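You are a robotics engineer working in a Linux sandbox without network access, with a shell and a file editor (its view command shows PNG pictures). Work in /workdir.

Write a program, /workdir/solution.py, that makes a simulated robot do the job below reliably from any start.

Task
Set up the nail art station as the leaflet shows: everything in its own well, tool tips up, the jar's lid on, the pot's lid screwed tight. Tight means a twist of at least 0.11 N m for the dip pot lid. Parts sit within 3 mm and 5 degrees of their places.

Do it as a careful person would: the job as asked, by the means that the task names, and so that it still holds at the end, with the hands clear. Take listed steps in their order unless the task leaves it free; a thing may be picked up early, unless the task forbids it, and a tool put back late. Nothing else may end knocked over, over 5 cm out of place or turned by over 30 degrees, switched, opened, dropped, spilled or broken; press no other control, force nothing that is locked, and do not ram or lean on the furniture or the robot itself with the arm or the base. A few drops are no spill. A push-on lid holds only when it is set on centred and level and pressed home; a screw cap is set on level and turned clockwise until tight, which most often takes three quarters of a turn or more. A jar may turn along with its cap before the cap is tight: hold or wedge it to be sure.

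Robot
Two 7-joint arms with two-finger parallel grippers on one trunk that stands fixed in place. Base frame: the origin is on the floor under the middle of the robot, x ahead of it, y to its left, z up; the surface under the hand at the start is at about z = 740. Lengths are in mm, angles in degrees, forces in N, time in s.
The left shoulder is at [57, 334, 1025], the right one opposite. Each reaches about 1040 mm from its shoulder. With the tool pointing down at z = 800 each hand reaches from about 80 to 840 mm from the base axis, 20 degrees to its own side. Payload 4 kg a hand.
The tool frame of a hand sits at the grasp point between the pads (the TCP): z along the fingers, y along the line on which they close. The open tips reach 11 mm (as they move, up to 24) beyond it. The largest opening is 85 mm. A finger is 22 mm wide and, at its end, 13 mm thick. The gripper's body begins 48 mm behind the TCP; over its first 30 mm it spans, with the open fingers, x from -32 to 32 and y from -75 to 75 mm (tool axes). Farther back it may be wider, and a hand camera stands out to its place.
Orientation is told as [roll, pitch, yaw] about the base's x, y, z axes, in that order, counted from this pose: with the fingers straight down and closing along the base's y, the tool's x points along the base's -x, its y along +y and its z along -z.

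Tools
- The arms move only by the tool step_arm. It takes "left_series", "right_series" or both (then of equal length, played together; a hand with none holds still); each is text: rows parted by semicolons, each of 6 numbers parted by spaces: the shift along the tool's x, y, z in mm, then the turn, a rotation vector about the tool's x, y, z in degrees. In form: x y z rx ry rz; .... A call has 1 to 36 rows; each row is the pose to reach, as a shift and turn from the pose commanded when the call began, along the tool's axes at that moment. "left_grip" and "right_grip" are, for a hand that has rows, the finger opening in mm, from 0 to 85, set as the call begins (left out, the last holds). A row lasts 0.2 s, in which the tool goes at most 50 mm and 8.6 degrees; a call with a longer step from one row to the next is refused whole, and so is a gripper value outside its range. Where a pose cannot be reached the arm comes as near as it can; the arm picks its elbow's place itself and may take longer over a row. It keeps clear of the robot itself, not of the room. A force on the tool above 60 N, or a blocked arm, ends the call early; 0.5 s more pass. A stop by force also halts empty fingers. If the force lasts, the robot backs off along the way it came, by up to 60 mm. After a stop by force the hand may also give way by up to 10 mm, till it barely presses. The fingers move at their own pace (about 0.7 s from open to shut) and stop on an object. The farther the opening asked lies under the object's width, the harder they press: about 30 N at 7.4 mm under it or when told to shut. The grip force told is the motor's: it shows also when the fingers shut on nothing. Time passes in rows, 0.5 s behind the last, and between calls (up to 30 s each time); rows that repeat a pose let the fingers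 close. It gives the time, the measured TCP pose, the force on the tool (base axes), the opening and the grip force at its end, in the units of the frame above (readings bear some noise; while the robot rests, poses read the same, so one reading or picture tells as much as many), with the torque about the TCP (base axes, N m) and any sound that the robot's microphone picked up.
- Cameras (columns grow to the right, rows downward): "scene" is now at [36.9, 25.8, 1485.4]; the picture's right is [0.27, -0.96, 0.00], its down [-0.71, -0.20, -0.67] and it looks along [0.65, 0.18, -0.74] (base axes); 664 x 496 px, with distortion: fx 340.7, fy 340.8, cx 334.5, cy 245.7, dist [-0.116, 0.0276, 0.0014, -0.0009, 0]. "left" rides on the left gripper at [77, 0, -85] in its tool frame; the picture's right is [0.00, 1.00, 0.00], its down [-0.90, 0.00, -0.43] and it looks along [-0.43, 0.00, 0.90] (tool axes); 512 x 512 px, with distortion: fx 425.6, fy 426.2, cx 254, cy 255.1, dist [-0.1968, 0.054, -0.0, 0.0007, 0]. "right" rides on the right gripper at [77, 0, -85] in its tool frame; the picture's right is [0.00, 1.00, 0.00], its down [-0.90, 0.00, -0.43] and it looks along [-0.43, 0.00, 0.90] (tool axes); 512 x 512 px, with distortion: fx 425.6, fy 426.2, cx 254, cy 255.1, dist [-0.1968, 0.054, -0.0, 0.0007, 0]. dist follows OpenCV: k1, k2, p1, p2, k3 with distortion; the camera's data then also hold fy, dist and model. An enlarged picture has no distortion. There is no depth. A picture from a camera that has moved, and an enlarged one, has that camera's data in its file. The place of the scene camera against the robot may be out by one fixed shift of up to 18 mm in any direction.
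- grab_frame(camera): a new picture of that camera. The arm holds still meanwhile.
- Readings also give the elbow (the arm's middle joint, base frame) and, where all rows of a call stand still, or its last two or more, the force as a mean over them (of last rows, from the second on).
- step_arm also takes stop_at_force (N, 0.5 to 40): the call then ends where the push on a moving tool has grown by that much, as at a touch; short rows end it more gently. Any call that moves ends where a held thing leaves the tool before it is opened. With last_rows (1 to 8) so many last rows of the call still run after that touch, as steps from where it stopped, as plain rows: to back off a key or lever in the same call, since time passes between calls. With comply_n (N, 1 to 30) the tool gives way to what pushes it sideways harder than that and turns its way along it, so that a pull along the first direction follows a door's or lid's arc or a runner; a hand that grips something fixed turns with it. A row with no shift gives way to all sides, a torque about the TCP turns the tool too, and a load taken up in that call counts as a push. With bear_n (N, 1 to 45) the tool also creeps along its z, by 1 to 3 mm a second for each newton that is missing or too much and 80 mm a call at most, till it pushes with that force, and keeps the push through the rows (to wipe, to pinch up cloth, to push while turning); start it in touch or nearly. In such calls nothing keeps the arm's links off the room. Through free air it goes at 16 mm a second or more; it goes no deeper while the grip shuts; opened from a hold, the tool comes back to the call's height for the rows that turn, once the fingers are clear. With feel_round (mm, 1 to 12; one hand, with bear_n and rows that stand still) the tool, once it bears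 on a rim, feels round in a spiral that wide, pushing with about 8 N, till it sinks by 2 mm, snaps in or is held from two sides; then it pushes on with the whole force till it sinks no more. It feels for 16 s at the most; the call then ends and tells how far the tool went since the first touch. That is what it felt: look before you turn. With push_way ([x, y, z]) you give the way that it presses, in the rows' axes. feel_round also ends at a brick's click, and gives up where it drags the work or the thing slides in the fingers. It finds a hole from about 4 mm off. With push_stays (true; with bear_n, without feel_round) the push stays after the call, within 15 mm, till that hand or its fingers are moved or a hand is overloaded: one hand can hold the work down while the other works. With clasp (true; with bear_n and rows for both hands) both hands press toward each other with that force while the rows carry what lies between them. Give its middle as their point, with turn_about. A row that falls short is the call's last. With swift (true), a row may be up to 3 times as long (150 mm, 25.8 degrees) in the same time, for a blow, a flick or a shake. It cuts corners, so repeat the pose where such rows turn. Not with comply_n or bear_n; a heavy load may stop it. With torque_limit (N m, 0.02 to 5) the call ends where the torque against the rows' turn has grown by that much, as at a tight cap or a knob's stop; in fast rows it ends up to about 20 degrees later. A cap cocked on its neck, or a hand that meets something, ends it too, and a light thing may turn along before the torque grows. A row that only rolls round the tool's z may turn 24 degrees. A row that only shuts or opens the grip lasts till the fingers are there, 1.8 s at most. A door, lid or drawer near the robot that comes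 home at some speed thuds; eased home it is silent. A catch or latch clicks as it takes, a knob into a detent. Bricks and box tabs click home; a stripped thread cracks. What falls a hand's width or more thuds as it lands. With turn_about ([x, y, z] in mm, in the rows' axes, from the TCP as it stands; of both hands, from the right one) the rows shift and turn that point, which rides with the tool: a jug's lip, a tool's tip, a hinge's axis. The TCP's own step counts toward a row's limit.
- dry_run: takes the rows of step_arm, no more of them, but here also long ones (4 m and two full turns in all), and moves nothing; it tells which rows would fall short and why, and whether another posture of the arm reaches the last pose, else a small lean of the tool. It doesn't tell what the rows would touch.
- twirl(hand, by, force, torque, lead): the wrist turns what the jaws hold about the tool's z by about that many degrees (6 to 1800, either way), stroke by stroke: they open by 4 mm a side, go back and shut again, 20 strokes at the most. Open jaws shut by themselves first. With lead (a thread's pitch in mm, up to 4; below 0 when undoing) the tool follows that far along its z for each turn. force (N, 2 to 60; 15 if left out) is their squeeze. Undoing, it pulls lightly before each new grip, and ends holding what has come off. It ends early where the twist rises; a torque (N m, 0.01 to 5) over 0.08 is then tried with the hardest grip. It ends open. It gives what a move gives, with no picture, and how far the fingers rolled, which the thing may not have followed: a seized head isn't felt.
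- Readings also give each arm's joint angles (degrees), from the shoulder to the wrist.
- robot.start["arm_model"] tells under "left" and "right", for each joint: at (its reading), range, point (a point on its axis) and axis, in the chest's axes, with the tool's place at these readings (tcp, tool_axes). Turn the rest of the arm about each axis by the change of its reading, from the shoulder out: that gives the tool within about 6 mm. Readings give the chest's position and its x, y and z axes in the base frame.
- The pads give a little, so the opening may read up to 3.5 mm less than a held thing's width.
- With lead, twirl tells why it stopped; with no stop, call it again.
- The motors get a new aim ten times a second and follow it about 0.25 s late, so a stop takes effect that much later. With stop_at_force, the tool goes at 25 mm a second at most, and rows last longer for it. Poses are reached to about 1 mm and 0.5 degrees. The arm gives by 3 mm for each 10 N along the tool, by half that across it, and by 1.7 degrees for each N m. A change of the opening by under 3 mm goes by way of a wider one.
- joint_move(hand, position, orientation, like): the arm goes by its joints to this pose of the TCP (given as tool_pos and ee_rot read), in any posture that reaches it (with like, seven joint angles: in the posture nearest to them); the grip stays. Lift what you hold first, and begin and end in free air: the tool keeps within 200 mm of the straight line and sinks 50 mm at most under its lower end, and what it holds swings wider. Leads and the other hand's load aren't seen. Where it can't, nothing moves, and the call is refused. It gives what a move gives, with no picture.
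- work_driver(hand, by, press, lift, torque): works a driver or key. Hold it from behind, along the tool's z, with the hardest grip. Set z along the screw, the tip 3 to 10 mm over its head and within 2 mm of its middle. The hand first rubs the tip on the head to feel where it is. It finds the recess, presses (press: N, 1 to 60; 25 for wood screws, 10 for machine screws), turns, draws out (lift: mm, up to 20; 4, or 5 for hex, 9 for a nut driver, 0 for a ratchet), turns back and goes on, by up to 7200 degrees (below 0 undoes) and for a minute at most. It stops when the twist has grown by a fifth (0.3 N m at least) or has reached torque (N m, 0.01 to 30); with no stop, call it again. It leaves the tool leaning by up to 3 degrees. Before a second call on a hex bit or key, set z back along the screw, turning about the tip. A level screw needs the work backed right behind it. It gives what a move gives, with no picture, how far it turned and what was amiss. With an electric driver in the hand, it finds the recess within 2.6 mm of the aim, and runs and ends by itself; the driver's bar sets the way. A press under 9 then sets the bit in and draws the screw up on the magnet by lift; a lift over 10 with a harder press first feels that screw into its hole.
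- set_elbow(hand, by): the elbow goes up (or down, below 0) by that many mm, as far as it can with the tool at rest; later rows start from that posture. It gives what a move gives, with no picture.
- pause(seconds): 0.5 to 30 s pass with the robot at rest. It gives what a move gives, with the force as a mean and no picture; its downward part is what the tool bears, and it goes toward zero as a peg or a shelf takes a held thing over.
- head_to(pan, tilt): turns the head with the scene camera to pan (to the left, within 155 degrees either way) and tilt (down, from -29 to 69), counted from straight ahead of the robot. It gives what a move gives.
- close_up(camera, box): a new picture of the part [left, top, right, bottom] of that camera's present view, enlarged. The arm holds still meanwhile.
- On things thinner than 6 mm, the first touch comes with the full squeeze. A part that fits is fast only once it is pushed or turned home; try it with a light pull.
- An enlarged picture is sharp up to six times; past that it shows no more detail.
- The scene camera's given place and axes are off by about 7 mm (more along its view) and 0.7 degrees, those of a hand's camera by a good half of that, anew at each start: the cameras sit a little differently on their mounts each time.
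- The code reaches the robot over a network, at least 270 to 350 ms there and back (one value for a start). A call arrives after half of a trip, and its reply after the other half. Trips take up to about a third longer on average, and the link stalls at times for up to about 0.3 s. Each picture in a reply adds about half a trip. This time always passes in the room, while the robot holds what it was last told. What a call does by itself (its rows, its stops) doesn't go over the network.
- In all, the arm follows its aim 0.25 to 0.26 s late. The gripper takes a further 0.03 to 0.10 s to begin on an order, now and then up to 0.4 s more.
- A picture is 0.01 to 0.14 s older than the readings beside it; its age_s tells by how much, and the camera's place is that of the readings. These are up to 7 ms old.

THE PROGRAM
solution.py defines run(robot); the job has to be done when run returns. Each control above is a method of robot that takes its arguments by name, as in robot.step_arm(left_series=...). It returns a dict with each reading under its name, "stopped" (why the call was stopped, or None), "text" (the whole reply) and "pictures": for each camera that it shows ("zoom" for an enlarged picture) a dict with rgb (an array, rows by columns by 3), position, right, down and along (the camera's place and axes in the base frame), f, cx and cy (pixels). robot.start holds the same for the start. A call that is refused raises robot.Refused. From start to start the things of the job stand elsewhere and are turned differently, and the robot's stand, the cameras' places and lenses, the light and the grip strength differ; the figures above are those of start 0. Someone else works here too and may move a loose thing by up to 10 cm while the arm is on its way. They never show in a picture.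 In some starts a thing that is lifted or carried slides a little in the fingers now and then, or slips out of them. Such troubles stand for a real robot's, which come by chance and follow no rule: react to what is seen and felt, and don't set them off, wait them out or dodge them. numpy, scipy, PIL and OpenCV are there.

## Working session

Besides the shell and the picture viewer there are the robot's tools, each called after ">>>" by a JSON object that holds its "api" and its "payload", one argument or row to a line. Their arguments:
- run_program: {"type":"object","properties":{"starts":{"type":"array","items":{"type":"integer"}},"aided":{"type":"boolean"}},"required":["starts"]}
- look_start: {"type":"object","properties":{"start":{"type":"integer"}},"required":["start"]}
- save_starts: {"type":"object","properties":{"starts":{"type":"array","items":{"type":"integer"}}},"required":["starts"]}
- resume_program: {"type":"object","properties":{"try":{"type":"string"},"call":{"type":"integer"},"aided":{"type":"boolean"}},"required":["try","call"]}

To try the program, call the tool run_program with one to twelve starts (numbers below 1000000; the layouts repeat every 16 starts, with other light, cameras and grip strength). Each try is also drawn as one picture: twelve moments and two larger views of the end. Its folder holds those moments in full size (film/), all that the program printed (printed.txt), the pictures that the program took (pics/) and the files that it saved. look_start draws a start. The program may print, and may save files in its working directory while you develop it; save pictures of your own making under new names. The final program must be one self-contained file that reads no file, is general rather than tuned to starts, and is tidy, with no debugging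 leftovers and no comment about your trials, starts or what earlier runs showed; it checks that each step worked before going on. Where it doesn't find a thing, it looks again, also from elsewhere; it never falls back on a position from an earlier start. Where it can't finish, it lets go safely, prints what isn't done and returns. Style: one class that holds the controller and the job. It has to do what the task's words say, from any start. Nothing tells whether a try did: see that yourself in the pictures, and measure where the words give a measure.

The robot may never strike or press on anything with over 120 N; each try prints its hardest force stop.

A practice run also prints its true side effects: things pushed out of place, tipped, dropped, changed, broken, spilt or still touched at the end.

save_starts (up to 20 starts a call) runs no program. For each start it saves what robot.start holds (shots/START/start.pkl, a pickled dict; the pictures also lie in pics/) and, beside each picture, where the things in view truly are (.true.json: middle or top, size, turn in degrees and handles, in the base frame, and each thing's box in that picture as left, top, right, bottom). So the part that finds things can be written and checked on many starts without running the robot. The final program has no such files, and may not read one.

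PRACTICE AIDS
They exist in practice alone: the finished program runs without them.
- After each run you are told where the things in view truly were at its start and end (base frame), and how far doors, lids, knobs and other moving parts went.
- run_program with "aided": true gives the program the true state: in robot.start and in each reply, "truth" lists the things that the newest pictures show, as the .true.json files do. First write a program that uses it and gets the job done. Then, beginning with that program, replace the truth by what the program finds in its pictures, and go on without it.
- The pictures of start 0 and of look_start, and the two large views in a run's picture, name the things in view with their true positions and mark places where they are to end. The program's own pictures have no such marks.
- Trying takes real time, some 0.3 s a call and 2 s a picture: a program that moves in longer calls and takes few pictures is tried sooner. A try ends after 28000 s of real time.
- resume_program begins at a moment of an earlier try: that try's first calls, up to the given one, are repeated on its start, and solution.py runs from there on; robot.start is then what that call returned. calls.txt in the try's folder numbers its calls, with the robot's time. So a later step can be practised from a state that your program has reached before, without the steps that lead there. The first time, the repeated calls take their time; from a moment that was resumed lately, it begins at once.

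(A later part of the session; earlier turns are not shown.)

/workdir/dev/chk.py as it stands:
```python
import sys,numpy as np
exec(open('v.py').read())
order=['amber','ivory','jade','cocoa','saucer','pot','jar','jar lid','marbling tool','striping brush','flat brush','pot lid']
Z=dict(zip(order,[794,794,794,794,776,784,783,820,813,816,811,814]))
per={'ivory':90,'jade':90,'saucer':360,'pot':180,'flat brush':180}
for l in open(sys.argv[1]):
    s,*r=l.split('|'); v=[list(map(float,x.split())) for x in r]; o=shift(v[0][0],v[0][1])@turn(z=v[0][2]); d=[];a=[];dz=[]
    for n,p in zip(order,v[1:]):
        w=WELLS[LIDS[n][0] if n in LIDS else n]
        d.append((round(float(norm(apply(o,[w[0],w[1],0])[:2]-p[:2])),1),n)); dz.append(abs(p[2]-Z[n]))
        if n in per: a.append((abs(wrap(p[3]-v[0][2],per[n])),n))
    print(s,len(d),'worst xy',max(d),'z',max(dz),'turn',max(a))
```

>>> {"api": "run_program", "payload": {
  "starts": [166,167,169,170,173,229,248,190,175,176,177,180]
}}

```text
start 166: the program ran to its end; ended at 986 s after 381 calls; force stops 0; side effects: none; picture: runs/049_start166/film.png
truly, at the start (base frame, mm): desk organiser middle [498.0, 90.0, 757.0], turned -90.0 degrees; amber polish bottle middle [373.0, 14.0, 778.0], turned 39.0 degrees; ivory polish bottle middle [668.0, -253.0, 778.0], turned -107.0 degrees; jade polish bottle middle [659.0, -21.0, 778.0], turned -57.0 degrees; cocoa polish bottle middle [714.0, 40.0, 778.0], turned -97.0 degrees; mixing saucer middle [678.0, -145.0, 749.0], turned -104.0 degrees; dip pot middle [709.0, 231.0, 772.0], turned -23.0 degrees; wipes jar middle [676.0, 404.0, 769.0], turned 134.0 degrees; wipes jar lid middle [672.0, 119.0, 755.0], turned 22.0 degrees; marbling tool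 middle [503.0, 392.0, 758.0], turned -99.0 degrees; striping brush middle [500.0, 352.0, 758.0], turned -99.0 degrees; flat brush middle [508.0, 431.0, 758.0], turned -99.0 degrees; dip pot lid middle [509.0, -211.0, 747.0], turned 158.0 degrees; brush rest middle [492.0, 394.0, 749.0], turned -99.0 degrees; teal mailer right inner wall middle [493.0, 554.0, 741.0], turned to -0.0 degrees (shut 90.0, open 0.0)
truly, at the end (base frame, mm): desk organiser middle [498.0, 90.0, 757.0], turned -90.0 degrees; amber polish bottle middle [457.0, 207.0, 794.0], turned 39.0 degrees; ivory polish bottle middle [456.0, 154.0, 794.0], turned 0.0 degrees; jade polish bottle middle [456.0, 103.0, 794.0], turned 0.0 degrees; cocoa polish bottle middle [457.0, 49.0, 794.0], turned -68.0 degrees; mixing saucer middle [458.0, -18.0, 776.0], turned -90.0 degrees; dip pot middle [538.0, 200.0, 784.0], turned -90.0 degrees; wipes jar middle [539.0, 122.0, 783.0], turned 103.0 degrees; wipes jar lid middle [539.0, 123.0, 820.0], turned 22.0 degrees; marbling tool middle [543.0, 50.0, 813.0], turned -90.0 degrees; striping brush middle [543.0, 10.0, 816.0], turned -105.0 degrees; flat brush middle [543.0, -30.0, 811.0], turned -90.0 degrees; dip pot lid middle [538.0, 200.0, 814.0], turned 24.0 degrees; wrist rest middle [433.0, -470.0, 757.0], turned -92.0 degrees; teal mailer right inner wall middle [493.0, 554.0, 741.0], turned to -0.0 degrees (shut 90.0, open 0.0); teal mailer right wall top middle [493.0, 585.0, 741.0], turned to -0.0 degrees (shut 90.0, open 0.0)
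truly, parts that move: teal mailer right inner wall turns from 90 (shut) to 0 (open) degrees: -0 at the start, -0 to -0 on the way, -0 at the end; teal mailer right wall top turns from 90 (shut) to 0 (open) degrees: -0 at the start, -0 to -0 on the way, -0 at the end; teal mailer right outer wall turns from 90 (shut) to 0 (open) degrees: -0 at the start, -0 to -0 on the way, -0 at the end; teal mailer right lid wing turns from 90 (shut) to 0 (open) degrees: 0 at the start, 0 to 0 on the way, 0 at the end
Could not put away (saucer) - it slipped out of the fingers
The station is set up.

start 167: the program ran to its end; ended at 833 s after 340 calls; force stops 0; side effects: none; picture: runs/049_start167/film.png
truly, at the start (base frame, mm): desk organiser middle [439.0, 12.0, 757.0], turned -92.0 degrees; amber polish bottle middle [450.0, -282.0, 778.0], turned 170.0 degrees; ivory polish bottle middle [453.0, -194.0, 778.0], turned 138.0 degrees; jade polish bottle middle [335.0, -182.0, 778.0], turned 85.0 degrees; cocoa polish bottle middle [649.0, -160.0, 778.0], turned 26.0 degrees; mixing saucer middle [597.0, -16.0, 749.0], turned -110.0 degrees; dip pot middle [628.0, 311.0, 772.0], turned 13.0 degrees; wipes jar middle [585.0, 438.0, 769.0], turned 137.0 degrees; wipes jar lid middle [330.0, 241.0, 755.0], turned -110.0 degrees; marbling tool middle [494.0, 270.0, 758.0], turned -64.0 degrees; striping brush middle [514.0, 236.0, 758.0], turned -64.0 degrees; flat brush middle [475.0, 306.0, 758.0], turned -64.0 degrees; dip pot lid middle [350.0, -257.0, 747.0], turned -97.0 degrees; brush rest middle [483.0, 265.0, 749.0], turned -64.0 degrees; teal mailer right inner wall middle [443.0, 505.0, 741.0], turned to -0.0 degrees (shut 90.0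, open 0.0); teal mailer right wall top middle [443.0, 535.0, 741.0], turned to -0.0 degrees (shut 90.0, open 0.0)
truly, at the end (base frame, mm): desk organiser middle [439.0, 12.0, 757.0], turned -92.0 degrees; amber polish bottle middle [402.0, 132.0, 794.0], turned -163.0 degrees; ivory polish bottle middle [399.0, 78.0, 794.0], turned 177.0 degrees; jade polish bottle middle [398.0, 26.0, 794.0], turned 178.0 degrees; cocoa polish bottle middle [396.0, -26.0, 794.0], turned 38.0 degrees; mixing saucer middle [394.0, -94.0, 776.0], turned -92.0 degrees; dip pot middle [484.0, 120.0, 784.0], turned -93.0 degrees; wipes jar middle [481.0, 43.0, 783.0], turned 104.0 degrees; wipes jar lid middle [480.0, 42.0, 820.0], turned -114.0 degrees; marbling tool middle [482.0, -30.0, 813.0], turned -92.0 degrees; striping brush middle [480.0, -70.0, 816.0], turned -107.0 degrees; flat brush middle [479.0, -110.0, 811.0], turned -93.0 degrees; dip pot lid middle [484.0, 120.0, 814.0], turned 96.0 degrees; teal mailer right outer wall middle [443.0, 565.0, 741.0], turned to -0.0 degrees (shut 90.0, open 0.0); teal mailer right wall top middle [443.0, 535.0, 741.0], turned to -0.0 degrees (shut 90.0, open 0.0); wrist rest middle [383.0, -520.0, 757.0], turned -92.0 degrees
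truly, parts that move: teal mailer right inner wall turns from 90 (shut) to 0 (open) degrees: -0 at the start, -0 to -0 on the way, -0 at the end; teal mailer right wall top turns from 90 (shut) to 0 (open) degrees: -0 at the start, -0 to -0 on the way, -0 at the end; teal mailer right outer wall turns from 90 (shut) to 0 (open) degrees: -0 at the start, -0 to -0 on the way, -0 at the end; teal mailer right lid wing turns from 90 (shut) to 0 (open) degrees: 0 at the start, 0 to 0 on the way, 0 at the end; teal mailer right back ear turns from 90 (shut) to 0 (open) degrees: 0 at the start, 0 to 0 on the way, 0 at the end
The station is set up.

start 169: the program ran to its end; ended at 890 s after 378 calls; force stops 0; side effects: none; picture: runs/049_start169/film.png
truly, at the start (base frame, mm): desk organiser middle [427.0, 93.0, 757.0], turned -98.0 degrees; amber polish bottle middle [498.0, -157.0, 778.0], turned -90.0 degrees; ivory polish bottle middle [551.0, -111.0, 778.0], turned 106.0 degrees; jade polish bottle middle [469.0, -256.0, 778.0], turned 32.0 degrees; cocoa polish bottle middle [347.0, -115.0, 778.0], turned -94.0 degrees; mixing saucer middle [698.0, -156.0, 749.0], turned -52.0 degrees; dip pot middle [677.0, 276.0, 772.0], turned 91.0 degrees; wipes jar middle [570.0, 481.0, 769.0], turned 113.0 degrees; wipes jar lid middle [589.0, 194.0, 755.0], turned -52.0 degrees; marbling tool middle [489.0, 345.0, 758.0], turned -100.0 degrees; striping brush middle [485.0, 305.0, 758.0], turned -100.0 degrees; flat brush middle [494.0, 385.0, 758.0], turned -100.0 degrees; dip pot lid middle [582.0, 17.0, 747.0], turned -133.0 degrees; brush rest middle [477.0, 347.0, 749.0], turned -100.0 degrees; teal mailer right inner wall middle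 [443.0, 555.0, 741.0], turned to -0.0 degrees (shut 90.0, open 0.0); teal mailer right wall top middle [443.0, 585.0, 741.0], turned to -0.0 degrees (shut 90.0, open 0.0)
truly, at the end (base frame, mm): desk organiser middle [427.0, 93.0, 757.0], turned -98.0 degrees; amber polish bottle middle [401.0, 215.0, 794.0], turned -83.0 degrees; ivory polish bottle middle [393.0, 162.0, 794.0], turned 173.0 degrees; jade polish bottle middle [387.0, 111.0, 794.0], turned 83.0 degrees; cocoa polish bottle middle [380.0, 60.0, 794.0], turned -57.0 degrees; mixing saucer middle [374.0, -8.0, 776.0], turned -97.0 degrees; dip pot middle [481.0, 196.0, 784.0], turned 83.0 degrees; wipes jar middle [471.0, 120.0, 783.0], turned 91.0 degrees; wipes jar lid middle [471.0, 120.0, 820.0], turned -43.0 degrees; marbling tool middle [466.0, 48.0, 813.0], turned -98.0 degrees; striping brush middle [461.0, 8.0, 816.0], turned -112.0 degrees; flat brush middle [456.0, -31.0, 811.0], turned -98.0 degrees; dip pot lid middle [481.0, 196.0, 814.0], turned 54.0 degrees; pleated filter middle [498.0, -530.0, 750.0], turned -85.0 degrees; teal mailer right inner wall middle [443.0, 555.0, 741.0], turned to -0.0 degrees (shut 90.0, open 0.0); teal mailer right wall top middle [443.0, 585.0, 741.0], turned to -0.0 degrees (shut 90.0, open 0.0)
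truly, parts that move: teal mailer right inner wall turns from 90 (shut) to 0 (open) degrees: -0 at the start, -0 to -0 on the way, -0 at the end; teal mailer right wall top turns from 90 (shut) to 0 (open) degrees: -0 at the start, -0 to -0 on the way, -0 at the end; teal mailer right outer wall turns from 90 (shut) to 0 (open) degrees: -0 at the start, -0 to -0 on the way, -0 at the end; teal mailer right back ear turns from 90 (shut) to 0 (open) degrees: 0 at the start, 0 to 0 on the way, 0 at the end; teal mailer right lid wing turns from 90 (shut) to 0 (open) degrees: 0 at the start, 0 to 0 on the way, 0 at the end
The station is set up.

start 170: the program ran to its end; ended at 904 s after 375 calls; force stops 0; side effects: none; picture: runs/049_start170/film.png
truly, at the start (base frame, mm): desk organiser middle [501.0, 65.0, 757.0], turned -89.0 degrees; amber polish bottle middle [732.0, -230.0, 778.0], turned 64.0 degrees; ivory polish bottle middle [413.0, -289.0, 778.0], turned 72.0 degrees; jade polish bottle middle [363.0, 57.0, 778.0], turned -122.0 degrees; cocoa polish bottle middle [658.0, -25.0, 778.0], turned -76.0 degrees; mixing saucer middle [443.0, -180.0, 749.0], turned -85.0 degrees; dip pot middle [679.0, -106.0, 772.0], turned 99.0 degrees; wipes jar middle [669.0, 431.0, 769.0], turned -115.0 degrees; wipes jar lid middle [543.0, -188.0, 755.0], turned -164.0 degrees; marbling tool middle [537.0, 301.0, 758.0], turned -95.0 degrees; striping brush middle [536.0, 261.0, 758.0], turned -95.0 degrees; flat brush middle [539.0, 341.0, 758.0], turned -95.0 degrees; dip pot lid middle [531.0, -278.0, 747.0], turned 173.0 degrees; brush rest middle [525.0, 302.0, 749.0], turned -95.0 degrees; pleated filter middle [548.0, -465.0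, 750.0], turned -94.0 degrees; wrist rest middle [433.0, -520.0, 757.0], turned -92.0 degrees
truly, at the end (base frame, mm): desk organiser middle [501.0, 65.0, 757.0], turned -89.0 degrees; amber polish bottle middle [457.0, 181.0, 794.0], turned 95.0 degrees; ivory polish bottle middle [458.0, 128.0, 794.0], turned -178.0 degrees; jade polish bottle middle [459.0, 77.0, 794.0], turned -89.0 degrees; cocoa polish bottle middle [459.0, 25.0, 794.0], turned -29.0 degrees; mixing saucer middle [464.0, -43.0, 776.0], turned -89.0 degrees; dip pot middle [538.0, 176.0, 784.0], turned 91.0 degrees; wipes jar middle [541.0, 98.0, 783.0], turned -145.0 degrees; wipes jar lid middle [540.0, 99.0, 820.0], turned -148.0 degrees; marbling tool middle [547.0, 26.0, 813.0], turned -88.0 degrees; striping brush middle [548.0, -14.0, 816.0], turned -105.0 degrees; flat brush middle [549.0, -54.0, 811.0], turned -88.0 degrees; dip pot lid middle [538.0, 176.0, 814.0], turned 9.0 degrees; wrist rest middle [433.0, -520.0, 757.0], turned -92.0 degrees; teal mailer right outer wall middle [493.0, 565.0, 741.0], turned to -0.0 degrees (shut 90.0, open 0.0); teal mailer right wall top middle [493.0, 535.0, 741.0], turned to -0.0 degrees (shut 90.0, open 0.0)
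truly, parts that move: teal mailer right outer wall turns from 90 (shut) to 0 (open) degrees: -0 at the start, -0 to -0 on the way, -0 at the end; teal mailer right wall top turns from 90 (shut) to 0 (open) degrees: -0 at the start, -0 to -0 on the way, -0 at the end; teal mailer right front ear turns from 90 (shut) to 0 (open) degrees: -0 at the start, -0 to -0 on the way, -0 at the end; teal mailer right lid wing turns from 90 (shut) to 0 (open) degrees: 0 at the start, 0 to 0 on the way, 0 at the end; teal mailer right back ear turns from 90 (shut) to 0 (open) degrees: 0 at the start, 0 to 0 on the way, 0 at the end; teal mailer right inner wall turns from 90 (shut) to 0 (open) degrees: -0 at the start, -0 to -0 on the way, -0 at the end
The station is set up.

start 173: the program ran to its end; ended at 833 s after 352 calls; force stops 0; side effects: none; picture: runs/049_start173/film.png
truly, at the start (base frame, mm): desk organiser middle [536.0, -87.0, 757.0], turned -92.0 degrees; amber polish bottle middle [488.0, -282.0, 778.0], turned 4.0 degrees; ivory polish bottle middle [706.0, -403.0, 778.0], turned 74.0 degrees; jade polish bottle middle [636.0, -398.0, 778.0], turned -111.0 degrees; cocoa polish bottle middle [487.0, -350.0, 778.0], turned 59.0 degrees; mixing saucer middle [679.0, -206.0, 749.0], turned 118.0 degrees; dip pot middle [662.0, 290.0, 772.0], turned 85.0 degrees; wipes jar middle [714.0, 98.0, 769.0], turned 90.0 degrees; wipes jar lid middle [730.0, -14.0, 755.0], turned 54.0 degrees; marbling tool middle [588.0, 193.0, 758.0], turned -94.0 degrees; striping brush middle [589.0, 153.0, 758.0], turned -94.0 degrees; flat brush middle [590.0, 233.0, 758.0], turned -94.0 degrees; dip pot lid middle [704.0, -102.0, 747.0],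 turned 113.0 degrees; brush rest middle [576.0, 194.0, 749.0], turned -94.0 degrees; teal mailer right inner wall middle [543.0, 404.0, 741.0], turned to -0.0 degrees (shut 90.0, open 0.0); teal mailer right wall top middle [543.0, 435.0, 741.0], turned to -0.0 degrees (shut 90.0, open 0.0)
truly, at the end (base frame, mm): desk organiser middle [536.0, -87.0, 757.0], turned -92.0 degrees; amber polish bottle middle [499.0, 32.0, 794.0], turned 32.0 degrees; ivory polish bottle middle [497.0, -21.0, 794.0], turned 178.0 degrees; jade polish bottle middle [495.0, -74.0, 794.0], turned -3.0 degrees; cocoa polish bottle middle [492.0, -126.0, 794.0], turned 57.0 degrees; mixing saucer middle [492.0, -193.0, 776.0], turned -93.0 degrees; dip pot middle [580.0, 22.0, 784.0], turned -92.0 degrees; wipes jar middle [578.0, -58.0, 783.0], turned 58.0 degrees; wipes jar lid middle [578.0, -58.0, 820.0], turned 79.0 degrees; marbling tool middle [579.0, -129.0, 813.0], turned -93.0 degrees; striping brush middle [578.0, -169.0, 816.0], turned -107.0 degrees; flat brush middle [577.0, -209.0, 811.0], turned -91.0 degrees; dip pot lid middle [580.0, 22.0, 814.0], turned -98.0 degrees; wrist rest middle [483.0, -620.0, 757.0], turned -92.0 degrees; teal mailer front wall middle [464.0, 580.0, 741.0], turned to 0.0 degrees (shut 90.0, open 0.0); teal mailer right front ear middle [465.0, 474.0, 741.0], turned to -0.0 degrees (shut 90.0, open 0.0)
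truly, parts that move: teal mailer right inner wall turns from 90 (shut) to 0 (open) degrees: -0 at the start, -0 to -0 on the way, -0 at the end; teal mailer right wall top turns from 90 (shut) to 0 (open) degrees: -0 at the start, -0 to -0 on the way, -0 at the end; teal mailer front wall turns from 90 (shut) to 0 (open) degrees: 0 at the start, 0 to 0 on the way, 0 at the end; teal mailer right front ear turns from 90 (shut) to 0 (open) degrees: -0 at the start, -0 to -0 on the way, -0 at the end
The station is set up.

start 229: the program ran to its end; ended at 948 s after 385 calls; force stops 0; side effects: none; picture: runs/049_start229/film.png
truly, at the start (base frame, mm): desk organiser middle [382.0, -7.0, 757.0], turned -82.0 degrees; amber polish bottle middle [372.0, -246.0, 778.0], turned 5.0 degrees; ivory polish bottle middle [459.0, -223.0, 778.0], turned -91.0 degrees; jade polish bottle middle [383.0, -309.0, 778.0], turned 145.0 degrees; cocoa polish bottle middle [551.0, -95.0, 778.0], turned 157.0 degrees; mixing saucer middle [535.0, -171.0, 749.0], turned 105.0 degrees; dip pot middle [355.0, 418.0, 772.0], turned -51.0 degrees; wipes jar middle [525.0, 418.0, 769.0], turned 57.0 degrees; wipes jar lid middle [716.0, 223.0, 755.0], turned 53.0 degrees; marbling tool middle [452.0, 285.0, 758.0], turned -121.0 degrees; striping brush middle [434.0, 249.0, 758.0], turned -121.0 degrees; flat brush middle [471.0, 320.0, 758.0], turned -121.0 degrees; dip pot lid middle [555.0, 39.0, 747.0], turned -154.0 degrees; brush rest middle [442.0, 291.0, 749.0], turned -121.0 degrees; station leaflet middle [753.0, -86.0, 873.0], turned -81.0 degrees; teal mailer right inner wall middle [393.0, 505.0, 741.0], turned to -0.0 degrees (shut 90.0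, open 0.0)
truly, at the end (base frame, mm): desk organiser middle [382.0, -7.0, 757.0], turned -82.0 degrees; amber polish bottle middle [324.0, 103.0, 794.0], turned 43.0 degrees; ivory polish bottle middle [330.0, 51.0, 794.0], turned 9.0 degrees; jade polish bottle middle [338.0, 0.0, 794.0], turned -171.0 degrees; cocoa polish bottle middle [346.0, -52.0, 794.0], turned 150.0 degrees; mixing saucer middle [357.0, -119.0, 776.0], turned -82.0 degrees; dip pot middle [405.0, 108.0, 784.0], turned -81.0 degrees; wipes jar middle [417.0, 30.0, 783.0], turned 19.0 degrees; wipes jar lid middle [416.0, 30.0, 820.0], turned 45.0 degrees; marbling tool middle [432.0, -40.0, 813.0], turned -82.0 degrees; striping brush middle [438.0, -80.0, 816.0], turned -97.0 degrees; flat brush middle [443.0, -119.0, 811.0], turned -82.0 degrees; dip pot lid middle [405.0, 108.0, 814.0], turned 18.0 degrees; pleated filter middle [448.0, -580.0, 750.0], turned -85.0 degrees; teal mailer right back ear middle [471.0, 574.0, 741.0], turned to 0.0 degrees (shut 90.0, open 0.0); teal mailer right outer wall middle [393.0, 566.0, 741.0], turned to -0.0 degrees (shut 90.0, open 0.0)
truly, parts that move: teal mailer right inner wall turns from 90 (shut) to 0 (open) degrees: -0 at the start, -0 to -0 on the way, -0 at the end; teal mailer right back ear turns from 90 (shut) to 0 (open) degrees: 0 at the start, 0 to 0 on the way, 0 at the end; teal mailer right outer wall turns from 90 (shut) to 0 (open) degrees: -0 at the start, -0 to -0 on the way, -0 at the end; teal mailer right wall top turns from 90 (shut) to 0 (open) degrees: -0 at the start, -0 to -0 on the way, -0 at the end; teal mailer right lid wing turns from 90 (shut) to 0 (open) degrees: 0 at the start, 0 to 0 on the way, 0 at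 the end
Could not put away (saucer) - it was moved
Could not put away (saucer) - it slipped out of the fingers
The station is set up.

start 248: the program ran to its end; ended at 959 s after 415 calls; force stops 0; side effects: none; picture: runs/049_start248/film.png
truly, at the start (base frame, mm): desk organiser middle [517.0, 100.0, 757.0], turned 0.0 degrees; amber polish bottle middle [383.0, -104.0, 778.0], turned 163.0 degrees; ivory polish bottle middle [567.0, -58.0, 778.0], turned 36.0 degrees; jade polish bottle middle [652.0, -161.0, 778.0], turned -123.0 degrees; cocoa polish bottle middle [505.0, -233.0, 778.0], turned 92.0 degrees; mixing saucer middle [486.0, -158.0, 749.0], turned 24.0 degrees; dip pot middle [682.0, 277.0, 772.0], turned 38.0 degrees; wipes jar middle [852.0, 305.0, 769.0], turned 9.0 degrees; wipes jar lid middle [582.0, 403.0, 755.0], turned 10.0 degrees; marbling tool middle [429.0, 305.0, 758.0], turned -85.0 degrees; striping brush middle [435.0, 266.0, 758.0], turned -85.0 degrees; flat brush middle [423.0, 345.0, 758.0], turned -85.0 degrees; dip pot lid middle [612.0, -258.0, 747.0], turned 119.0 degrees; brush rest middle [417.0, 304.0, 749.0], turned -85.0 degrees; pleated filter middle [548.0, -465.0, 750.0], turned -94.0 degrees; teal mailer right inner wall middle [493.0, 505.0, 741.0], turned to -0.0 degrees (shut 90.0, open 0.0)
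truly, at the end (base frame, mm): desk organiser middle [517.0, 100.0, 757.0], turned 0.0 degrees; amber polish bottle middle [399.0, 58.0, 794.0], turned 179.0 degrees; ivory polish bottle middle [454.0, 59.0, 794.0], turned -1.0 degrees; jade polish bottle middle [506.0, 59.0, 794.0], turned -180.0 degrees; cocoa polish bottle middle [557.0, 59.0, 794.0], turned 138.0 degrees; mixing saucer middle [626.0, 61.0, 776.0], turned 0.0 degrees; dip pot middle [407.0, 139.0, 784.0], turned 0.0 degrees; wipes jar middle [485.0, 141.0, 783.0], turned 115.0 degrees; wipes jar lid middle [484.0, 141.0, 820.0], turned -18.0 degrees; marbling tool middle [557.0, 145.0, 813.0], turned -16.0 degrees; striping brush middle [597.0, 146.0, 816.0], turned -15.0 degrees; flat brush middle [636.0, 145.0, 811.0], turned -1.0 degrees; dip pot lid middle [407.0, 139.0, 814.0], turned 0.0 degrees; wrist rest middle [433.0, -520.0, 757.0], turned -92.0 degrees; teal mailer right outer wall middle [493.0, 566.0, 741.0], turned to -0.0 degrees (shut 90.0, open 0.0); teal mailer right wall top middle [493.0, 535.0, 741.0], turned to -0.0 degrees (shut 90.0, open 0.0)
truly, parts that move: teal mailer right inner wall turns from 90 (shut) to 0 (open) degrees: -0 at the start, -0 to -0 on the way, -0 at the end; teal mailer right outer wall turns from 90 (shut) to 0 (open) degrees: -0 at the start, -0 to -0 on the way, -0 at the end; teal mailer right wall top turns from 90 (shut) to 0 (open) degrees: -0 at the start, -0 to -0 on the way, -0 at the end; teal mailer right front ear turns from 90 (shut) to 0 (open) degrees: -0 at the start, -0 to -0 on the way, -0 at the end; teal mailer right back ear turns from 90 (shut) to 0 (open) degrees: 0 at the start, 0 to 0 on the way, 0 at the end
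The station is set up.

start 190: the program ran to its end; ended at 951 s after 400 calls; force stops 0; side effects: none; picture: runs/049_start190/film.png
truly, at the start (base frame, mm): desk organiser middle [598.0, 140.0, 757.0], turned -90.0 degrees; amber polish bottle middle [465.0, 42.0, 778.0], turned 136.0 degrees; ivory polish bottle middle [592.0, -138.0, 778.0], turned 167.0 degrees; jade polish bottle middle [600.0, -72.0, 778.0], turned -99.0 degrees; cocoa polish bottle middle [717.0, 119.0, 778.0], turned -94.0 degrees; mixing saucer middle [670.0, -68.0, 749.0], turned 28.0 degrees; dip pot middle [780.0, 201.0, 772.0], turned 153.0 degrees; wipes jar middle [673.0, 522.0, 769.0], turned 157.0 degrees; wipes jar lid middle [783.0, 329.0, 755.0], turned 115.0 degrees; marbling tool middle [546.0, 414.0, 758.0], turned -88.0 degrees; striping brush middle [551.0, 374.0, 758.0], turned -88.0 degrees; flat brush middle [544.0, 454.0, 758.0], turned -88.0 degrees; dip pot lid middle [672.0, -179.0, 747.0], turned 120.0 degrees; brush rest middle [534.0, 414.0, 749.0], turned -88.0 degrees; teal mailer right inner wall middle [593.0, 604.0, 741.0], turned to -0.0 degrees (shut 90.0, open 0.0); teal mailer right wall top middle [593.0, 635.0, 741.0], turned to -0.0 degrees (shut 90.0, open 0.0)
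truly, at the end (base frame, mm): desk organiser middle [598.0, 140.0, 757.0], turned -90.0 degrees; amber polish bottle middle [557.0, 257.0, 794.0], turned 91.0 degrees; ivory polish bottle middle [557.0, 205.0, 794.0], turned -90.0 degrees; jade polish bottle middle [557.0, 151.0, 794.0], turned -180.0 degrees; cocoa polish bottle middle [555.0, 100.0, 794.0], turned -109.0 degrees; mixing saucer middle [558.0, 33.0, 776.0], turned -90.0 degrees; dip pot middle [638.0, 249.0, 784.0], turned 91.0 degrees; wipes jar middle [639.0, 172.0, 783.0], turned 141.0 degrees; wipes jar lid middle [639.0, 173.0, 820.0], turned 119.0 degrees; marbling tool middle [644.0, 100.0, 813.0], turned -60.0 degrees; striping brush middle [643.0, 59.0, 816.0], turned -75.0 degrees; flat brush middle [643.0, 20.0, 811.0], turned -89.0 degrees; dip pot lid middle [638.0, 249.0, 814.0], turned -14.0 degrees; dust collector case middle [583.0, -670.0, 780.0], turned -90.0 degrees; teal mailer right front ear middle [515.0, 674.0, 741.0], turned to -0.0 degrees (shut 90.0, open 0.0); wrist rest middle [533.0, -420.0, 757.0], turned -92.0 degrees
truly, parts that move: teal mailer right inner wall turns from 90 (shut) to 0 (open) degrees: -0 at the start, -0 to -0 on the way, -0 at the end; teal mailer right wall top turns from 90 (shut) to 0 (open) degrees: -0 at the start, -0 to -0 on the way, -0 at the end; teal mailer right front ear turns from 90 (shut) to 0 (open) degrees: -0 at the start, -0 to -0 on the way, -0 at the end; teal mailer right back ear turns from 90 (shut) to 0 (open) degrees: 0 at the start, 0 to 0 on the way, 0 at the end; teal mailer right lid wing turns from 90 (shut) to 0 (open) degrees: 0 at the start, 0 to 0 on the way, 0 at the end
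Could not put away (jar lid) - it was moved
The station is set up.

start 175: the program ran to its end; ended at 904 s after 389 calls; force stops 0; side effects: none; picture: runs/049_start175/film.png
truly, at the start (base frame, mm): desk organiser middle [508.0, -1.0, 757.0], turned -94.0 degrees; amber polish bottle middle [690.0, -89.0, 778.0], turned -85.0 degrees; ivory polish bottle middle [529.0, -218.0, 778.0], turned 102.0 degrees; jade polish bottle middle [542.0, -361.0, 778.0], turned 149.0 degrees; cocoa polish bottle middle [371.0, 41.0, 778.0], turned -107.0 degrees; mixing saucer middle [617.0, -271.0, 749.0], turned -124.0 degrees; dip pot middle [624.0, 238.0, 772.0], turned 35.0 degrees; wipes jar middle [643.0, 325.0, 769.0], turned -36.0 degrees; wipes jar lid middle [679.0, -4.0, 755.0], turned 8.0 degrees; marbling tool middle [472.0, 248.0, 758.0], turned -98.0 degrees; striping brush middle [469.0, 208.0, 758.0], turned -98.0 degrees; flat brush middle [476.0, 288.0, 758.0], turned -98.0 degrees; dip pot lid middle [411.0, -224.0, 747.0], turned 134.0 degrees; brush rest middle [460.0, 250.0, 749.0], turned -98.0 degrees; pleated filter middle [548.0, -515.0, 750.0], turned -94.0 degrees
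truly, at the end (base frame, mm): desk organiser middle [508.0, -1.0, 757.0], turned -94.0 degrees; amber polish bottle middle [475.0, 120.0, 794.0], turned -74.0 degrees; ivory polish bottle middle [471.0, 67.0, 794.0], turned 176.0 degrees; jade polish bottle middle [466.0, 15.0, 794.0], turned -92.0 degrees; cocoa polish bottle middle [464.0, -38.0, 794.0], turned -110.0 degrees; mixing saucer middle [461.0, -105.0, 776.0], turned -94.0 degrees; dip pot middle [554.0, 106.0, 784.0], turned -93.0 degrees; wipes jar middle [550.0, 29.0, 783.0], turned -101.0 degrees; wipes jar lid middle [550.0, 28.0, 820.0], turned 18.0 degrees; marbling tool middle [551.0, -44.0, 813.0], turned -94.0 degrees; striping brush middle [548.0, -84.0, 816.0], turned -109.0 degrees; flat brush middle [545.0, -123.0, 811.0], turned -94.0 degrees; dip pot lid middle [554.0, 106.0, 814.0], turned -4.0 degrees; wrist rest middle [433.0, -570.0, 757.0], turned -92.0 degrees; teal mailer right outer wall middle [493.0, 515.0, 741.0], turned to -0.0 degrees (shut 90.0, open 0.0); teal mailer right front ear middle [415.0, 524.0, 741.0], turned to -0.0 degrees (shut 90.0, open 0.0)
truly, parts that move: teal mailer right outer wall turns from 90 (shut) to 0 (open) degrees: -0 at the start, -0 to -0 on the way, -0 at the end; teal mailer right front ear turns from 90 (shut) to 0 (open) degrees: -0 at the start, -0 to -0 on the way, -0 at the end; teal mailer right inner wall turns from 90 (shut) to 0 (open) degrees: -0 at the start, -0 to -0 on the way, -0 at the end; teal mailer right lid wing turns from 90 (shut) to 0 (open) degrees: 0 at the start, 0 to 0 on the way, 0 at the end; teal mailer right wall top turns from 90 (shut) to 0 (open) degrees: -0 at the start, -0 to -0 on the way, -0 at the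 end
The station is set up.

start 176: the program ran to its end; ended at 960 s after 421 calls; force stops 0; side effects: none; picture: runs/049_start176/film.png
truly, at the start (base frame, mm): desk organiser middle [557.0, 99.0, 757.0], turned -100.0 degrees; amber polish bottle middle [722.0, -94.0, 778.0], turned -38.0 degrees; ivory polish bottle middle [535.0, -231.0, 778.0], turned 176.0 degrees; jade polish bottle middle [463.0, -186.0, 778.0], turned -52.0 degrees; cocoa polish bottle middle [477.0, -115.0, 778.0], turned 53.0 degrees; mixing saucer middle [598.0, -145.0, 749.0], turned 79.0 degrees; dip pot middle [745.0, 239.0, 772.0], turned 168.0 degrees; wipes jar middle [694.0, 526.0, 769.0], turned 154.0 degrees; wipes jar lid middle [743.0, 114.0, 755.0], turned -135.0 degrees; marbling tool middle [618.0, 350.0, 758.0], turned -98.0 degrees; striping brush middle [615.0, 310.0, 758.0], turned -98.0 degrees; flat brush middle [622.0, 390.0, 758.0], turned -98.0 degrees; dip pot lid middle [704.0, -207.0, 747.0], turned 166.0 degrees; brush rest middle [606.0, 352.0, 749.0], turned -98.0 degrees; pleated filter middle [598.0, -415.0, 750.0], turned -94.0 degrees; teal mailer right inner wall middle [543.0, 554.0, 741.0], turned to -0.0 degrees (shut 90.0, open 0.0)
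truly, at the end (base frame, mm): desk organiser middle [557.0, 99.0, 757.0], turned -100.0 degrees; amber polish bottle middle [536.0, 221.0, 794.0], turned -5.0 degrees; ivory polish bottle middle [528.0, 169.0, 794.0], turned 170.0 degrees; jade polish bottle middle [518.0, 118.0, 794.0], turned -9.0 degrees; cocoa polish bottle middle [508.0, 67.0, 794.0], turned 64.0 degrees; mixing saucer middle [499.0, 0.0, 776.0], turned -100.0 degrees; dip pot middle [616.0, 200.0, 784.0], turned 80.0 degrees; wipes jar middle [603.0, 122.0, 783.0], turned 128.0 degrees; wipes jar lid middle [603.0, 123.0, 820.0], turned -131.0 degrees; marbling tool middle [594.0, 51.0, 813.0], turned -130.0 degrees; striping brush middle [587.0, 12.0, 816.0], turned -116.0 degrees; flat brush middle [579.0, -28.0, 811.0], turned -101.0 degrees; dip pot lid middle [616.0, 200.0, 814.0], turned 23.0 degrees; wrist rest middle [483.0, -470.0, 757.0], turned -92.0 degrees; teal mailer right front ear middle [465.0, 624.0, 741.0], turned to -0.0 degrees (shut 90.0, open 0.0); teal mailer right inner wall middle [543.0, 554.0, 741.0], turned to -0.0 degrees (shut 90.0, open 0.0)
truly, parts that move: teal mailer right inner wall turns from 90 (shut) to 0 (open) degrees: -0 at the start, -0 to -0 on the way, -0 at the end; teal mailer right front ear turns from 90 (shut) to 0 (open) degrees: -0 at the start, -0 to -0 on the way, -0 at the end; teal mailer right wall top turns from 90 (shut) to 0 (open) degrees: -0 at the start, -0 to -0 on the way, -0 at the end; teal mailer right lid wing turns from 90 (shut) to 0 (open) degrees: 0 at the start, 0 to 0 on the way, 0 at the end; teal mailer right back ear turns from 90 (shut) to 0 (open) degrees: 0 at the start, 0 to 0 on the way, 0 at the end
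Could not put away (saucer) - it slipped out of the fingers
The station is set up.

start 177: the program ran to its end; ended at 841 s after 349 calls; force stops 0; side effects: none; picture: runs/049_start177/film.png
truly, at the start (base frame, mm): desk organiser middle [459.0, 51.0, 757.0], turned -85.0 degrees; amber polish bottle middle [448.0, -176.0, 778.0], turned -53.0 degrees; ivory polish bottle middle [623.0, -73.0, 778.0], turned 147.0 degrees; jade polish bottle middle [334.0, -141.0, 778.0], turned -125.0 degrees; cocoa polish bottle middle [631.0, -165.0, 778.0], turned 76.0 degrees; mixing saucer middle [582.0, -281.0, 749.0], turned 25.0 degrees; dip pot middle [626.0, 231.0, 772.0], turned 42.0 degrees; wipes jar middle [347.0, 449.0, 769.0], turned -177.0 degrees; wipes jar lid middle [559.0, 383.0, 755.0], turned 81.0 degrees; marbling tool middle [442.0, 321.0, 758.0], turned -74.0 degrees; striping brush middle [456.0, 283.0, 758.0], turned -74.0 degrees; flat brush middle [429.0, 359.0, 758.0], turned -74.0 degrees; dip pot lid middle [378.0, -253.0, 747.0], turned 118.0 degrees; brush rest middle [430.0, 318.0, 749.0], turned -74.0 degrees; teal mailer right inner wall middle [443.0, 505.0, 741.0], turned to -0.0 degrees (shut 90.0, open 0.0); teal mailer right wall top middle [443.0, 535.0, 741.0], turned to -0.0 degrees (shut 90.0, open 0.0)
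truly, at the end (base frame, mm): desk organiser middle [459.0, 51.0, 757.0], turned -85.0 degrees; amber polish bottle middle [407.0, 165.0, 794.0], turned -33.0 degrees; ivory polish bottle middle [411.0, 112.0, 794.0], turned -175.0 degrees; jade polish bottle middle [416.0, 60.0, 794.0], turned -84.0 degrees; cocoa polish bottle middle [421.0, 9.0, 794.0], turned 126.0 degrees; mixing saucer middle [428.0, -59.0, 776.0], turned -85.0 degrees; dip pot middle [489.0, 165.0, 784.0], turned -85.0 degrees; wipes jar middle [496.0, 87.0, 783.0], turned 158.0 degrees; wipes jar lid middle [496.0, 88.0, 820.0], turned 72.0 degrees; marbling tool middle [507.0, 16.0, 813.0], turned -115.0 degrees; striping brush middle [511.0, -24.0, 816.0], turned -116.0 degrees; flat brush middle [514.0, -64.0, 811.0], turned -85.0 degrees; dip pot lid middle [489.0, 165.0, 814.0], turned -12.0 degrees; teal mailer right outer wall middle [443.0, 565.0, 741.0], turned to -0.0 degrees (shut 90.0, open 0.0); teal mailer right wall top middle [443.0, 535.0, 741.0], turned to -0.0 degrees (shut 90.0, open 0.0); wrist rest middle [383.0, -520.0, 757.0], turned -92.0 degrees
truly, parts that move: teal mailer right inner wall turns from 90 (shut) to 0 (open) degrees: -0 at the start, -0 to -0 on the way, -0 at the end; teal mailer right wall top turns from 90 (shut) to 0 (open) degrees: -0 at the start, -0 to -0 on the way, -0 at the end; teal mailer right outer wall turns from 90 (shut) to 0 (open) degrees: -0 at the start, -0 to -0 on the way, -0 at the end; teal mailer right front ear turns from 90 (shut) to 0 (open) degrees: -0 at the start, -0 to -0 on the way, -0 at the end
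The station is set up.

start 180: the program ran to its end; ended at 874 s after 376 calls; force stops 0; side effects: none; picture: runs/049_start180/film.png
truly, at the start (base frame, mm): desk organiser middle [443.0, 171.0, 757.0], turned -91.0 degrees; amber polish bottle middle [534.0, -34.0, 778.0], turned -23.0 degrees; ivory polish bottle middle [591.0, 233.0, 778.0], turned -29.0 degrees; jade polish bottle middle [490.0, -189.0, 778.0], turned 67.0 degrees; cocoa polish bottle middle [361.0, -179.0, 778.0], turned 176.0 degrees; mixing saucer middle [574.0, -146.0, 749.0], turned 36.0 degrees; dip pot middle [547.0, 513.0, 772.0], turned 9.0 degrees; wipes jar middle [697.0, 423.0, 769.0], turned 165.0 degrees; wipes jar lid middle [591.0, 45.0, 755.0], turned 27.0 degrees; marbling tool middle [505.0, 407.0, 758.0], turned -73.0 degrees; striping brush middle [520.0, 369.0, 758.0], turned -73.0 degrees; flat brush middle [492.0, 445.0, 758.0], turned -73.0 degrees; dip pot lid middle [611.0, 166.0, 747.0], turned 162.0 degrees; brush rest middle [494.0, 403.0, 749.0], turned -73.0 degrees; teal mailer right inner wall middle [443.0, 605.0, 741.0], turned to -0.0 degrees (shut 90.0, open 0.0); teal mailer right wall top middle [443.0, 635.0, 741.0], turned to -0.0 degrees (shut 90.0, open 0.0)
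truly, at the end (base frame, mm): desk organiser middle [443.0, 171.0, 757.0], turned -91.0 degrees; amber polish bottle middle [405.0, 289.0, 794.0], turned -20.0 degrees; ivory polish bottle middle [403.0, 237.0, 794.0], turned -92.0 degrees; jade polish bottle middle [401.0, 184.0, 794.0], turned 94.0 degrees; cocoa polish bottle middle [400.0, 133.0, 794.0], turned -138.0 degrees; mixing saucer middle [401.0, 64.0, 776.0], turned -92.0 degrees; dip pot middle [485.0, 279.0, 784.0], turned -91.0 degrees; wipes jar middle [485.0, 202.0, 783.0], turned 149.0 degrees; wipes jar lid middle [484.0, 202.0, 820.0], turned 57.0 degrees; marbling tool middle [487.0, 130.0, 813.0], turned -91.0 degrees; striping brush middle [486.0, 90.0, 816.0], turned -107.0 degrees; flat brush middle [485.0, 50.0, 811.0], turned -92.0 degrees; dip pot lid middle [485.0, 279.0, 814.0], turned 27.0 degrees; dust collector case middle [433.0, -670.0, 780.0], turned -90.0 degrees; teal mailer right inner wall middle [443.0, 605.0, 741.0], turned to -0.0 degrees (shut 90.0, open 0.0); pleated filter middle [498.0, -480.0, 750.0], turned -85.0 degrees
truly, parts that move: teal mailer right inner wall turns from 90 (shut) to 0 (open) degrees: -0 at the start, -0 to -0 on the way, -0 at the end; teal mailer right wall top turns from 90 (shut) to 0 (open) degrees: -0 at the start, -0 to -0 on the way, -0 at the end; teal mailer right outer wall turns from 90 (shut) to 0 (open) degrees: -0 at the start, -0 to -0 on the way, -0 at the end; teal mailer right lid wing turns from 90 (shut) to 0 (open) degrees: 0 at the start, 0 to 0 on the way, 0 at the end
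The station is set up.
```

```bash
cd /workdir/dev; cmp ../solution.py final_048.py && echo same; cat > e049.txt <<'E'
166|498 90 -90|457 207 794 39|456 154 794 0|456 103 794 0|457 49 794 -68|458 -18 776 -90|538 200 784 -90|539 122 783 103|539 123 820 22|543 50 813 -90|543 10 816 -105|543 -30 811 -90|538 200 814 24
167|439 12 -92|402 132 794 -163|399 78 794 177|398 26 794 178|396 -26 794 38|394 -94 776 -92|484 120 784 -93|481 43 783 104|480 42 820 -114|482 -30 813 -92|480 -70 816 -107|479 -110 811 -93|484 120 814 96
169|427 93 -98|401 215 794 -83|393 162 794 173|387 111 794 83|380 60 794 -57|374 -8 776 -97|481 196 784 83|471 120 783 91|471 120 820 -43|466 48 813 -98|461 8 816 -112|456 -31 811 -98|481 196 814 54
170|501 65 -89|457 181 794 95|458 128 794 -178|459 77 794 -89|459 25 794 -29|464 -43 776 -89|538 176 784 91|541 98 783 -145|540 99 820 -148|547 26 813 -88|548 -14 816 -105|549 -54 811 -88|538 176 814 9
173|536 -87 -92|499 32 794 32|497 -21 794 178|495 -74 794 -3|492 -126 794 57|492 -193 776 -93|580 22 784 -92|578 -58 783 58|578 -58 820 79|579 -129 813 -93|578 -169 816 -107|577 -209 811 -91|580 22 814 -98
229|382 -7 -82|324 103 794 43|330 51 794 9|338 0 794 -171|346 -52 794 150|357 -119 776 -82|405 108 784 -81|417 30 783 19|416 30 820 45|432 -40 813 -82|438 -80 816 -97|443 -119 811 -82|405 108 814 18
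248|517 100 0|399 58 794 179|454 59 794 -1|506 59 794 -180|557 59 794 138|626 61 776 0|407 139 784 0|485 141 783 115|484 141 820 -18|557 145 813 -16|597 146 816 -15|636 145 811 -1|407 139 814 0
190|598 140 -90|557 257 794 91|557 205 794 -90|557 151 794 -180|555 100 794 -109|558 33 776 -90|638 249 784 91|639 172 783 141|639 173 820 119|644 100 813 -60|643 59 816 -75|643 20 811 -89|638 249 814 -14
175|508 -1 -94|475 120 794 -74|471 67 794 176|466 15 794 -92|464 -38 794 -110|461 -105 776 -94|554 106 784 -93|550 29 783 -101|550 28 820 18|551 -44 813 -94|548 -84 816 -109|545 -123 811 -94|554 106 814 -4
176|557 99 -100|536 221 794 -5|528 169 794 170|518 118 794 -9|508 67 794 64|499 0 776 -100|616 200 784 80|603 122 783 128|603 123 820 -131|594 51 813 -130|587 12 816 -116|579 -28 811 -101|616 200 814 23
177|459 51 -85|407 165 794 -33|411 112 794 -175|416 60 794 -84|421 9 794 126|428 -59 776 -85|489 165 784 -85|496 87 783 158|496 88 820 72|507 16 813 -115|511 -24 816 -116|514 -64 811 -85|489 165 814 -12
180|443 171 -91|405 289 794 -20|403 237 794 -92|401 184 794 94|400 133 794 -138|401 64 776 -92|485 279 784 -91|485 202 783 149|484 202 820 57|487 130 813 -91|486 90 816 -107|485 50 811 -92|485 279 814 27
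E
python3 chk.py e049.txt; python3 t61.py 049 /tmp/mv3.png; ls ../runs/049_start180 ../runs/049_start180/film; grep -n "SQUARE_BOTTLES" p*.py; sed -n 1,9p p2_parts.py; sed -n 28,74p p2_parts.py
```

```text
same
166 12 worst xy (1.5, 'cocoa') z 0.0 turn (0.0, 'saucer')
167 12 worst xy (1.6, 'striping brush') z 0.0 turn (1.0, 'pot')
169 12 worst xy (1.9, 'ivory') z 0.0 turn (1.0, 'saucer')
170 12 worst xy (1.5, 'pot lid') z 0.0 turn (1.0, 'ivory')
173 12 worst xy (1.9, 'jar lid') z 0.0 turn (1.0, 'saucer')
229 12 worst xy (1.9, 'ivory') z 0.0 turn (1.0, 'pot')
248 12 worst xy (1.9, 'saucer') z 0.0 turn (1.0, 'ivory')
190 12 worst xy (1.5, 'jade') z 0.0 turn (1.0, 'pot')
175 12 worst xy (2.0, 'pot lid') z 0.0 turn (2.0, 'jade')
176 12 worst xy (2.2, 'flat brush') z 0.0 turn (1.0, 'jade')
177 12 worst xy (1.4, 'jar lid') z 0.0 turn (1.0, 'jade')
180 12 worst xy (1.6, 'amber') z 0.0 turn (5.0, 'jade')
../runs/049_start180:
calls.txt
film
film.png
pics
printed.txt
solution.py

../runs/049_start180/film:
00_0s.png
01_40s.png
02_66s.png
03_98s.png
04_162s.png
05_209s.png
06_265s.png
07_382s.png
08_474s.png
09_597s.png
10_740s.png
11_874s.png
p2_parts.py:72:SQUARE_BOTTLES = ("jade", "ivory")
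p5_robot.py:554:            spin = foot_turn(view, fit.pose) if name in SQUARE_BOTTLES else 0.0     # closing fingers may spin one
p5_robot.py:1044:        return tilt_of(pose) > 1.9 or abs(self.askew(name, pose)) > (4.5 if name in SQUARE_BOTTLES else 2.5)
p5_robot.py:1058:                in_well = ready[0] in self.seated and ready[0] not in SQUARE_BOTTLES     # a well hides a bottle's turn
# ------------------------------------------------------------------------------- the station

DESK = 740.0        # the desk's height until it has been measured
WORK_AREA = (230, 920, -540, 680)
TOP = 34.0          # the organiser's height
WELLS = {           # middle, half size and depth of each well in the organiser's frame
    "jar": (-32.3, 40.4, 27.2, 20), "pot": (-110.0, 40.4, 26.3, 22),
    "saucer": (107.3, -39.8, 29.2, 7), "cocoa": (39.6, -41.6, 16.2, 18),
    "jade": (-12.4, -41.5, 16.3, 18), "ivory": (-64.4, -41.5, 16.3, 18),


def bottle(colour, cap, size, power):
    body = lathe(colour, (4, size, power), (27.5, size, power), (33, size - 1.4, power), (36.4, 11.5))
    return part([body, lathe(cap, (36.4, 10.85), (73, 9.7), (76, 9))], [ring(76, 9)], square=power > 2,
                tips=43, width=21, period=90 if power > 2 else None, holds=((17, 2 * size), (50, 21), (66, 20)))


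def tool(colour, length, period=None):
    head = [lathe("steel", (100, 3.9), (105, 3.8), (118, 2.3)), lathe(None, (118, 1.5), (length, 1))]
    return part([lathe(colour, (0, 2.8), (2, 3.9), (100, 3.9)), *head],
                tips=77, width=8, period=period, holds=((48, 8), (12, 8), (30, 8), (66, 8), (88, 8)))


# tips: how far above its underside a part is gripped, and width: how wide it is there.
# holds: such heights and widths for a grip from the side or from below; the first is its waist.
# period: the turn after which it looks the same in the leaflet (None: any turn).
PARTS = {
    "jar": part([lathe("purple", (0, 25.3), (1.2, 26), (58, 26))], [ring(58, 26)], mouth=ring(58, 23.1),
                tinted=0.7, tips=34, width=52, period=None, holds=((14, 52), (29, 52), (44, 52))),
    "pot": part([lathe("teal", (0, 24.1, 5), (1.6, 25, 5), (50.5, 25, 5), (54.4, 22.4, 5)),
                 lathe("teal", (54.4, 19.4), (64, 19.4))], [ring(64, 19.4), ring(63.5, 17.5)],
                square=True, tips=32, width=50, period=180, holds=((14, 50), (28, 50), (42, 50))),
    "jar lid": part([lathe("beech", (7.4, 27), (12.7, 27)), lathe("beech", (12.7, 6.7), (28.5, 8), (30, 5.7)),
                     lathe(None, (0, 22), (7.4, 22.8))],
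                    [ring(12.7, 27)], tips=16.5, width=16, period=None, holds=((10, 54), (22, 16))),
    "pot lid": part([lathe("pink", (0, 23.8), (12.3, 23.8), (14, 22.7))], [ring(14, 22.7)],
                    mouth=ring(0, 21), tips=3.5, width=47, period=None, holds=((6, 47),)),
    "saucer": part([lathe("cream", (2, 28.3), (18, 28.3))], [ring(18, 28.3)], mouth=ring(18, 24.9),
                   tips=11, width=56, period=360, holds=((9, 56),)),
    "cocoa": bottle("brown", "white", 15, 2),
    "jade": bottle("green", "white", 15, 4.1),
    "ivory": bottle("cream", "black", 15, 4.1),
    "amber": bottle("orange", "black", 17.5, 2),
    "flat brush": tool("yellow", 131, 180),
    "striping brush": tool("blue", 140),
    "marbling tool": tool("red", 134),
}
LABELS = [np.array([(-15, y, 26), (15, y, 26), (15, y, 48.5), (-15, y, 48.5)]) for y in (-25, 25)]
CLOSED_POT = part([PARTS["pot"].solids[0], lathe("pink", (55, 23.8), (67.3, 23.8), (69, 22.7))],
                  [ring(69, 22.7), *LABELS], square=True, tips=32, width=50, period=180, holds=((14, 50),))
BRISTLES = part([solid("brown", ring(117, 2.15), oval(123, 3.65, 1.35), oval(131, 3.85, 0.7))], [oval(131, 3.85, 0.7)])
TOOLS = ("flat brush", "striping brush", "marbling tool")
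PIVOT = shift(z=14)     # the point about which a tool leans in its hole
SQUARE_BOTTLES = ("jade", "ivory")
LIDS = {"jar lid": ("jar", 51.0), "pot lid": ("pot", 55.0)}     # what each closes, and at which height
```

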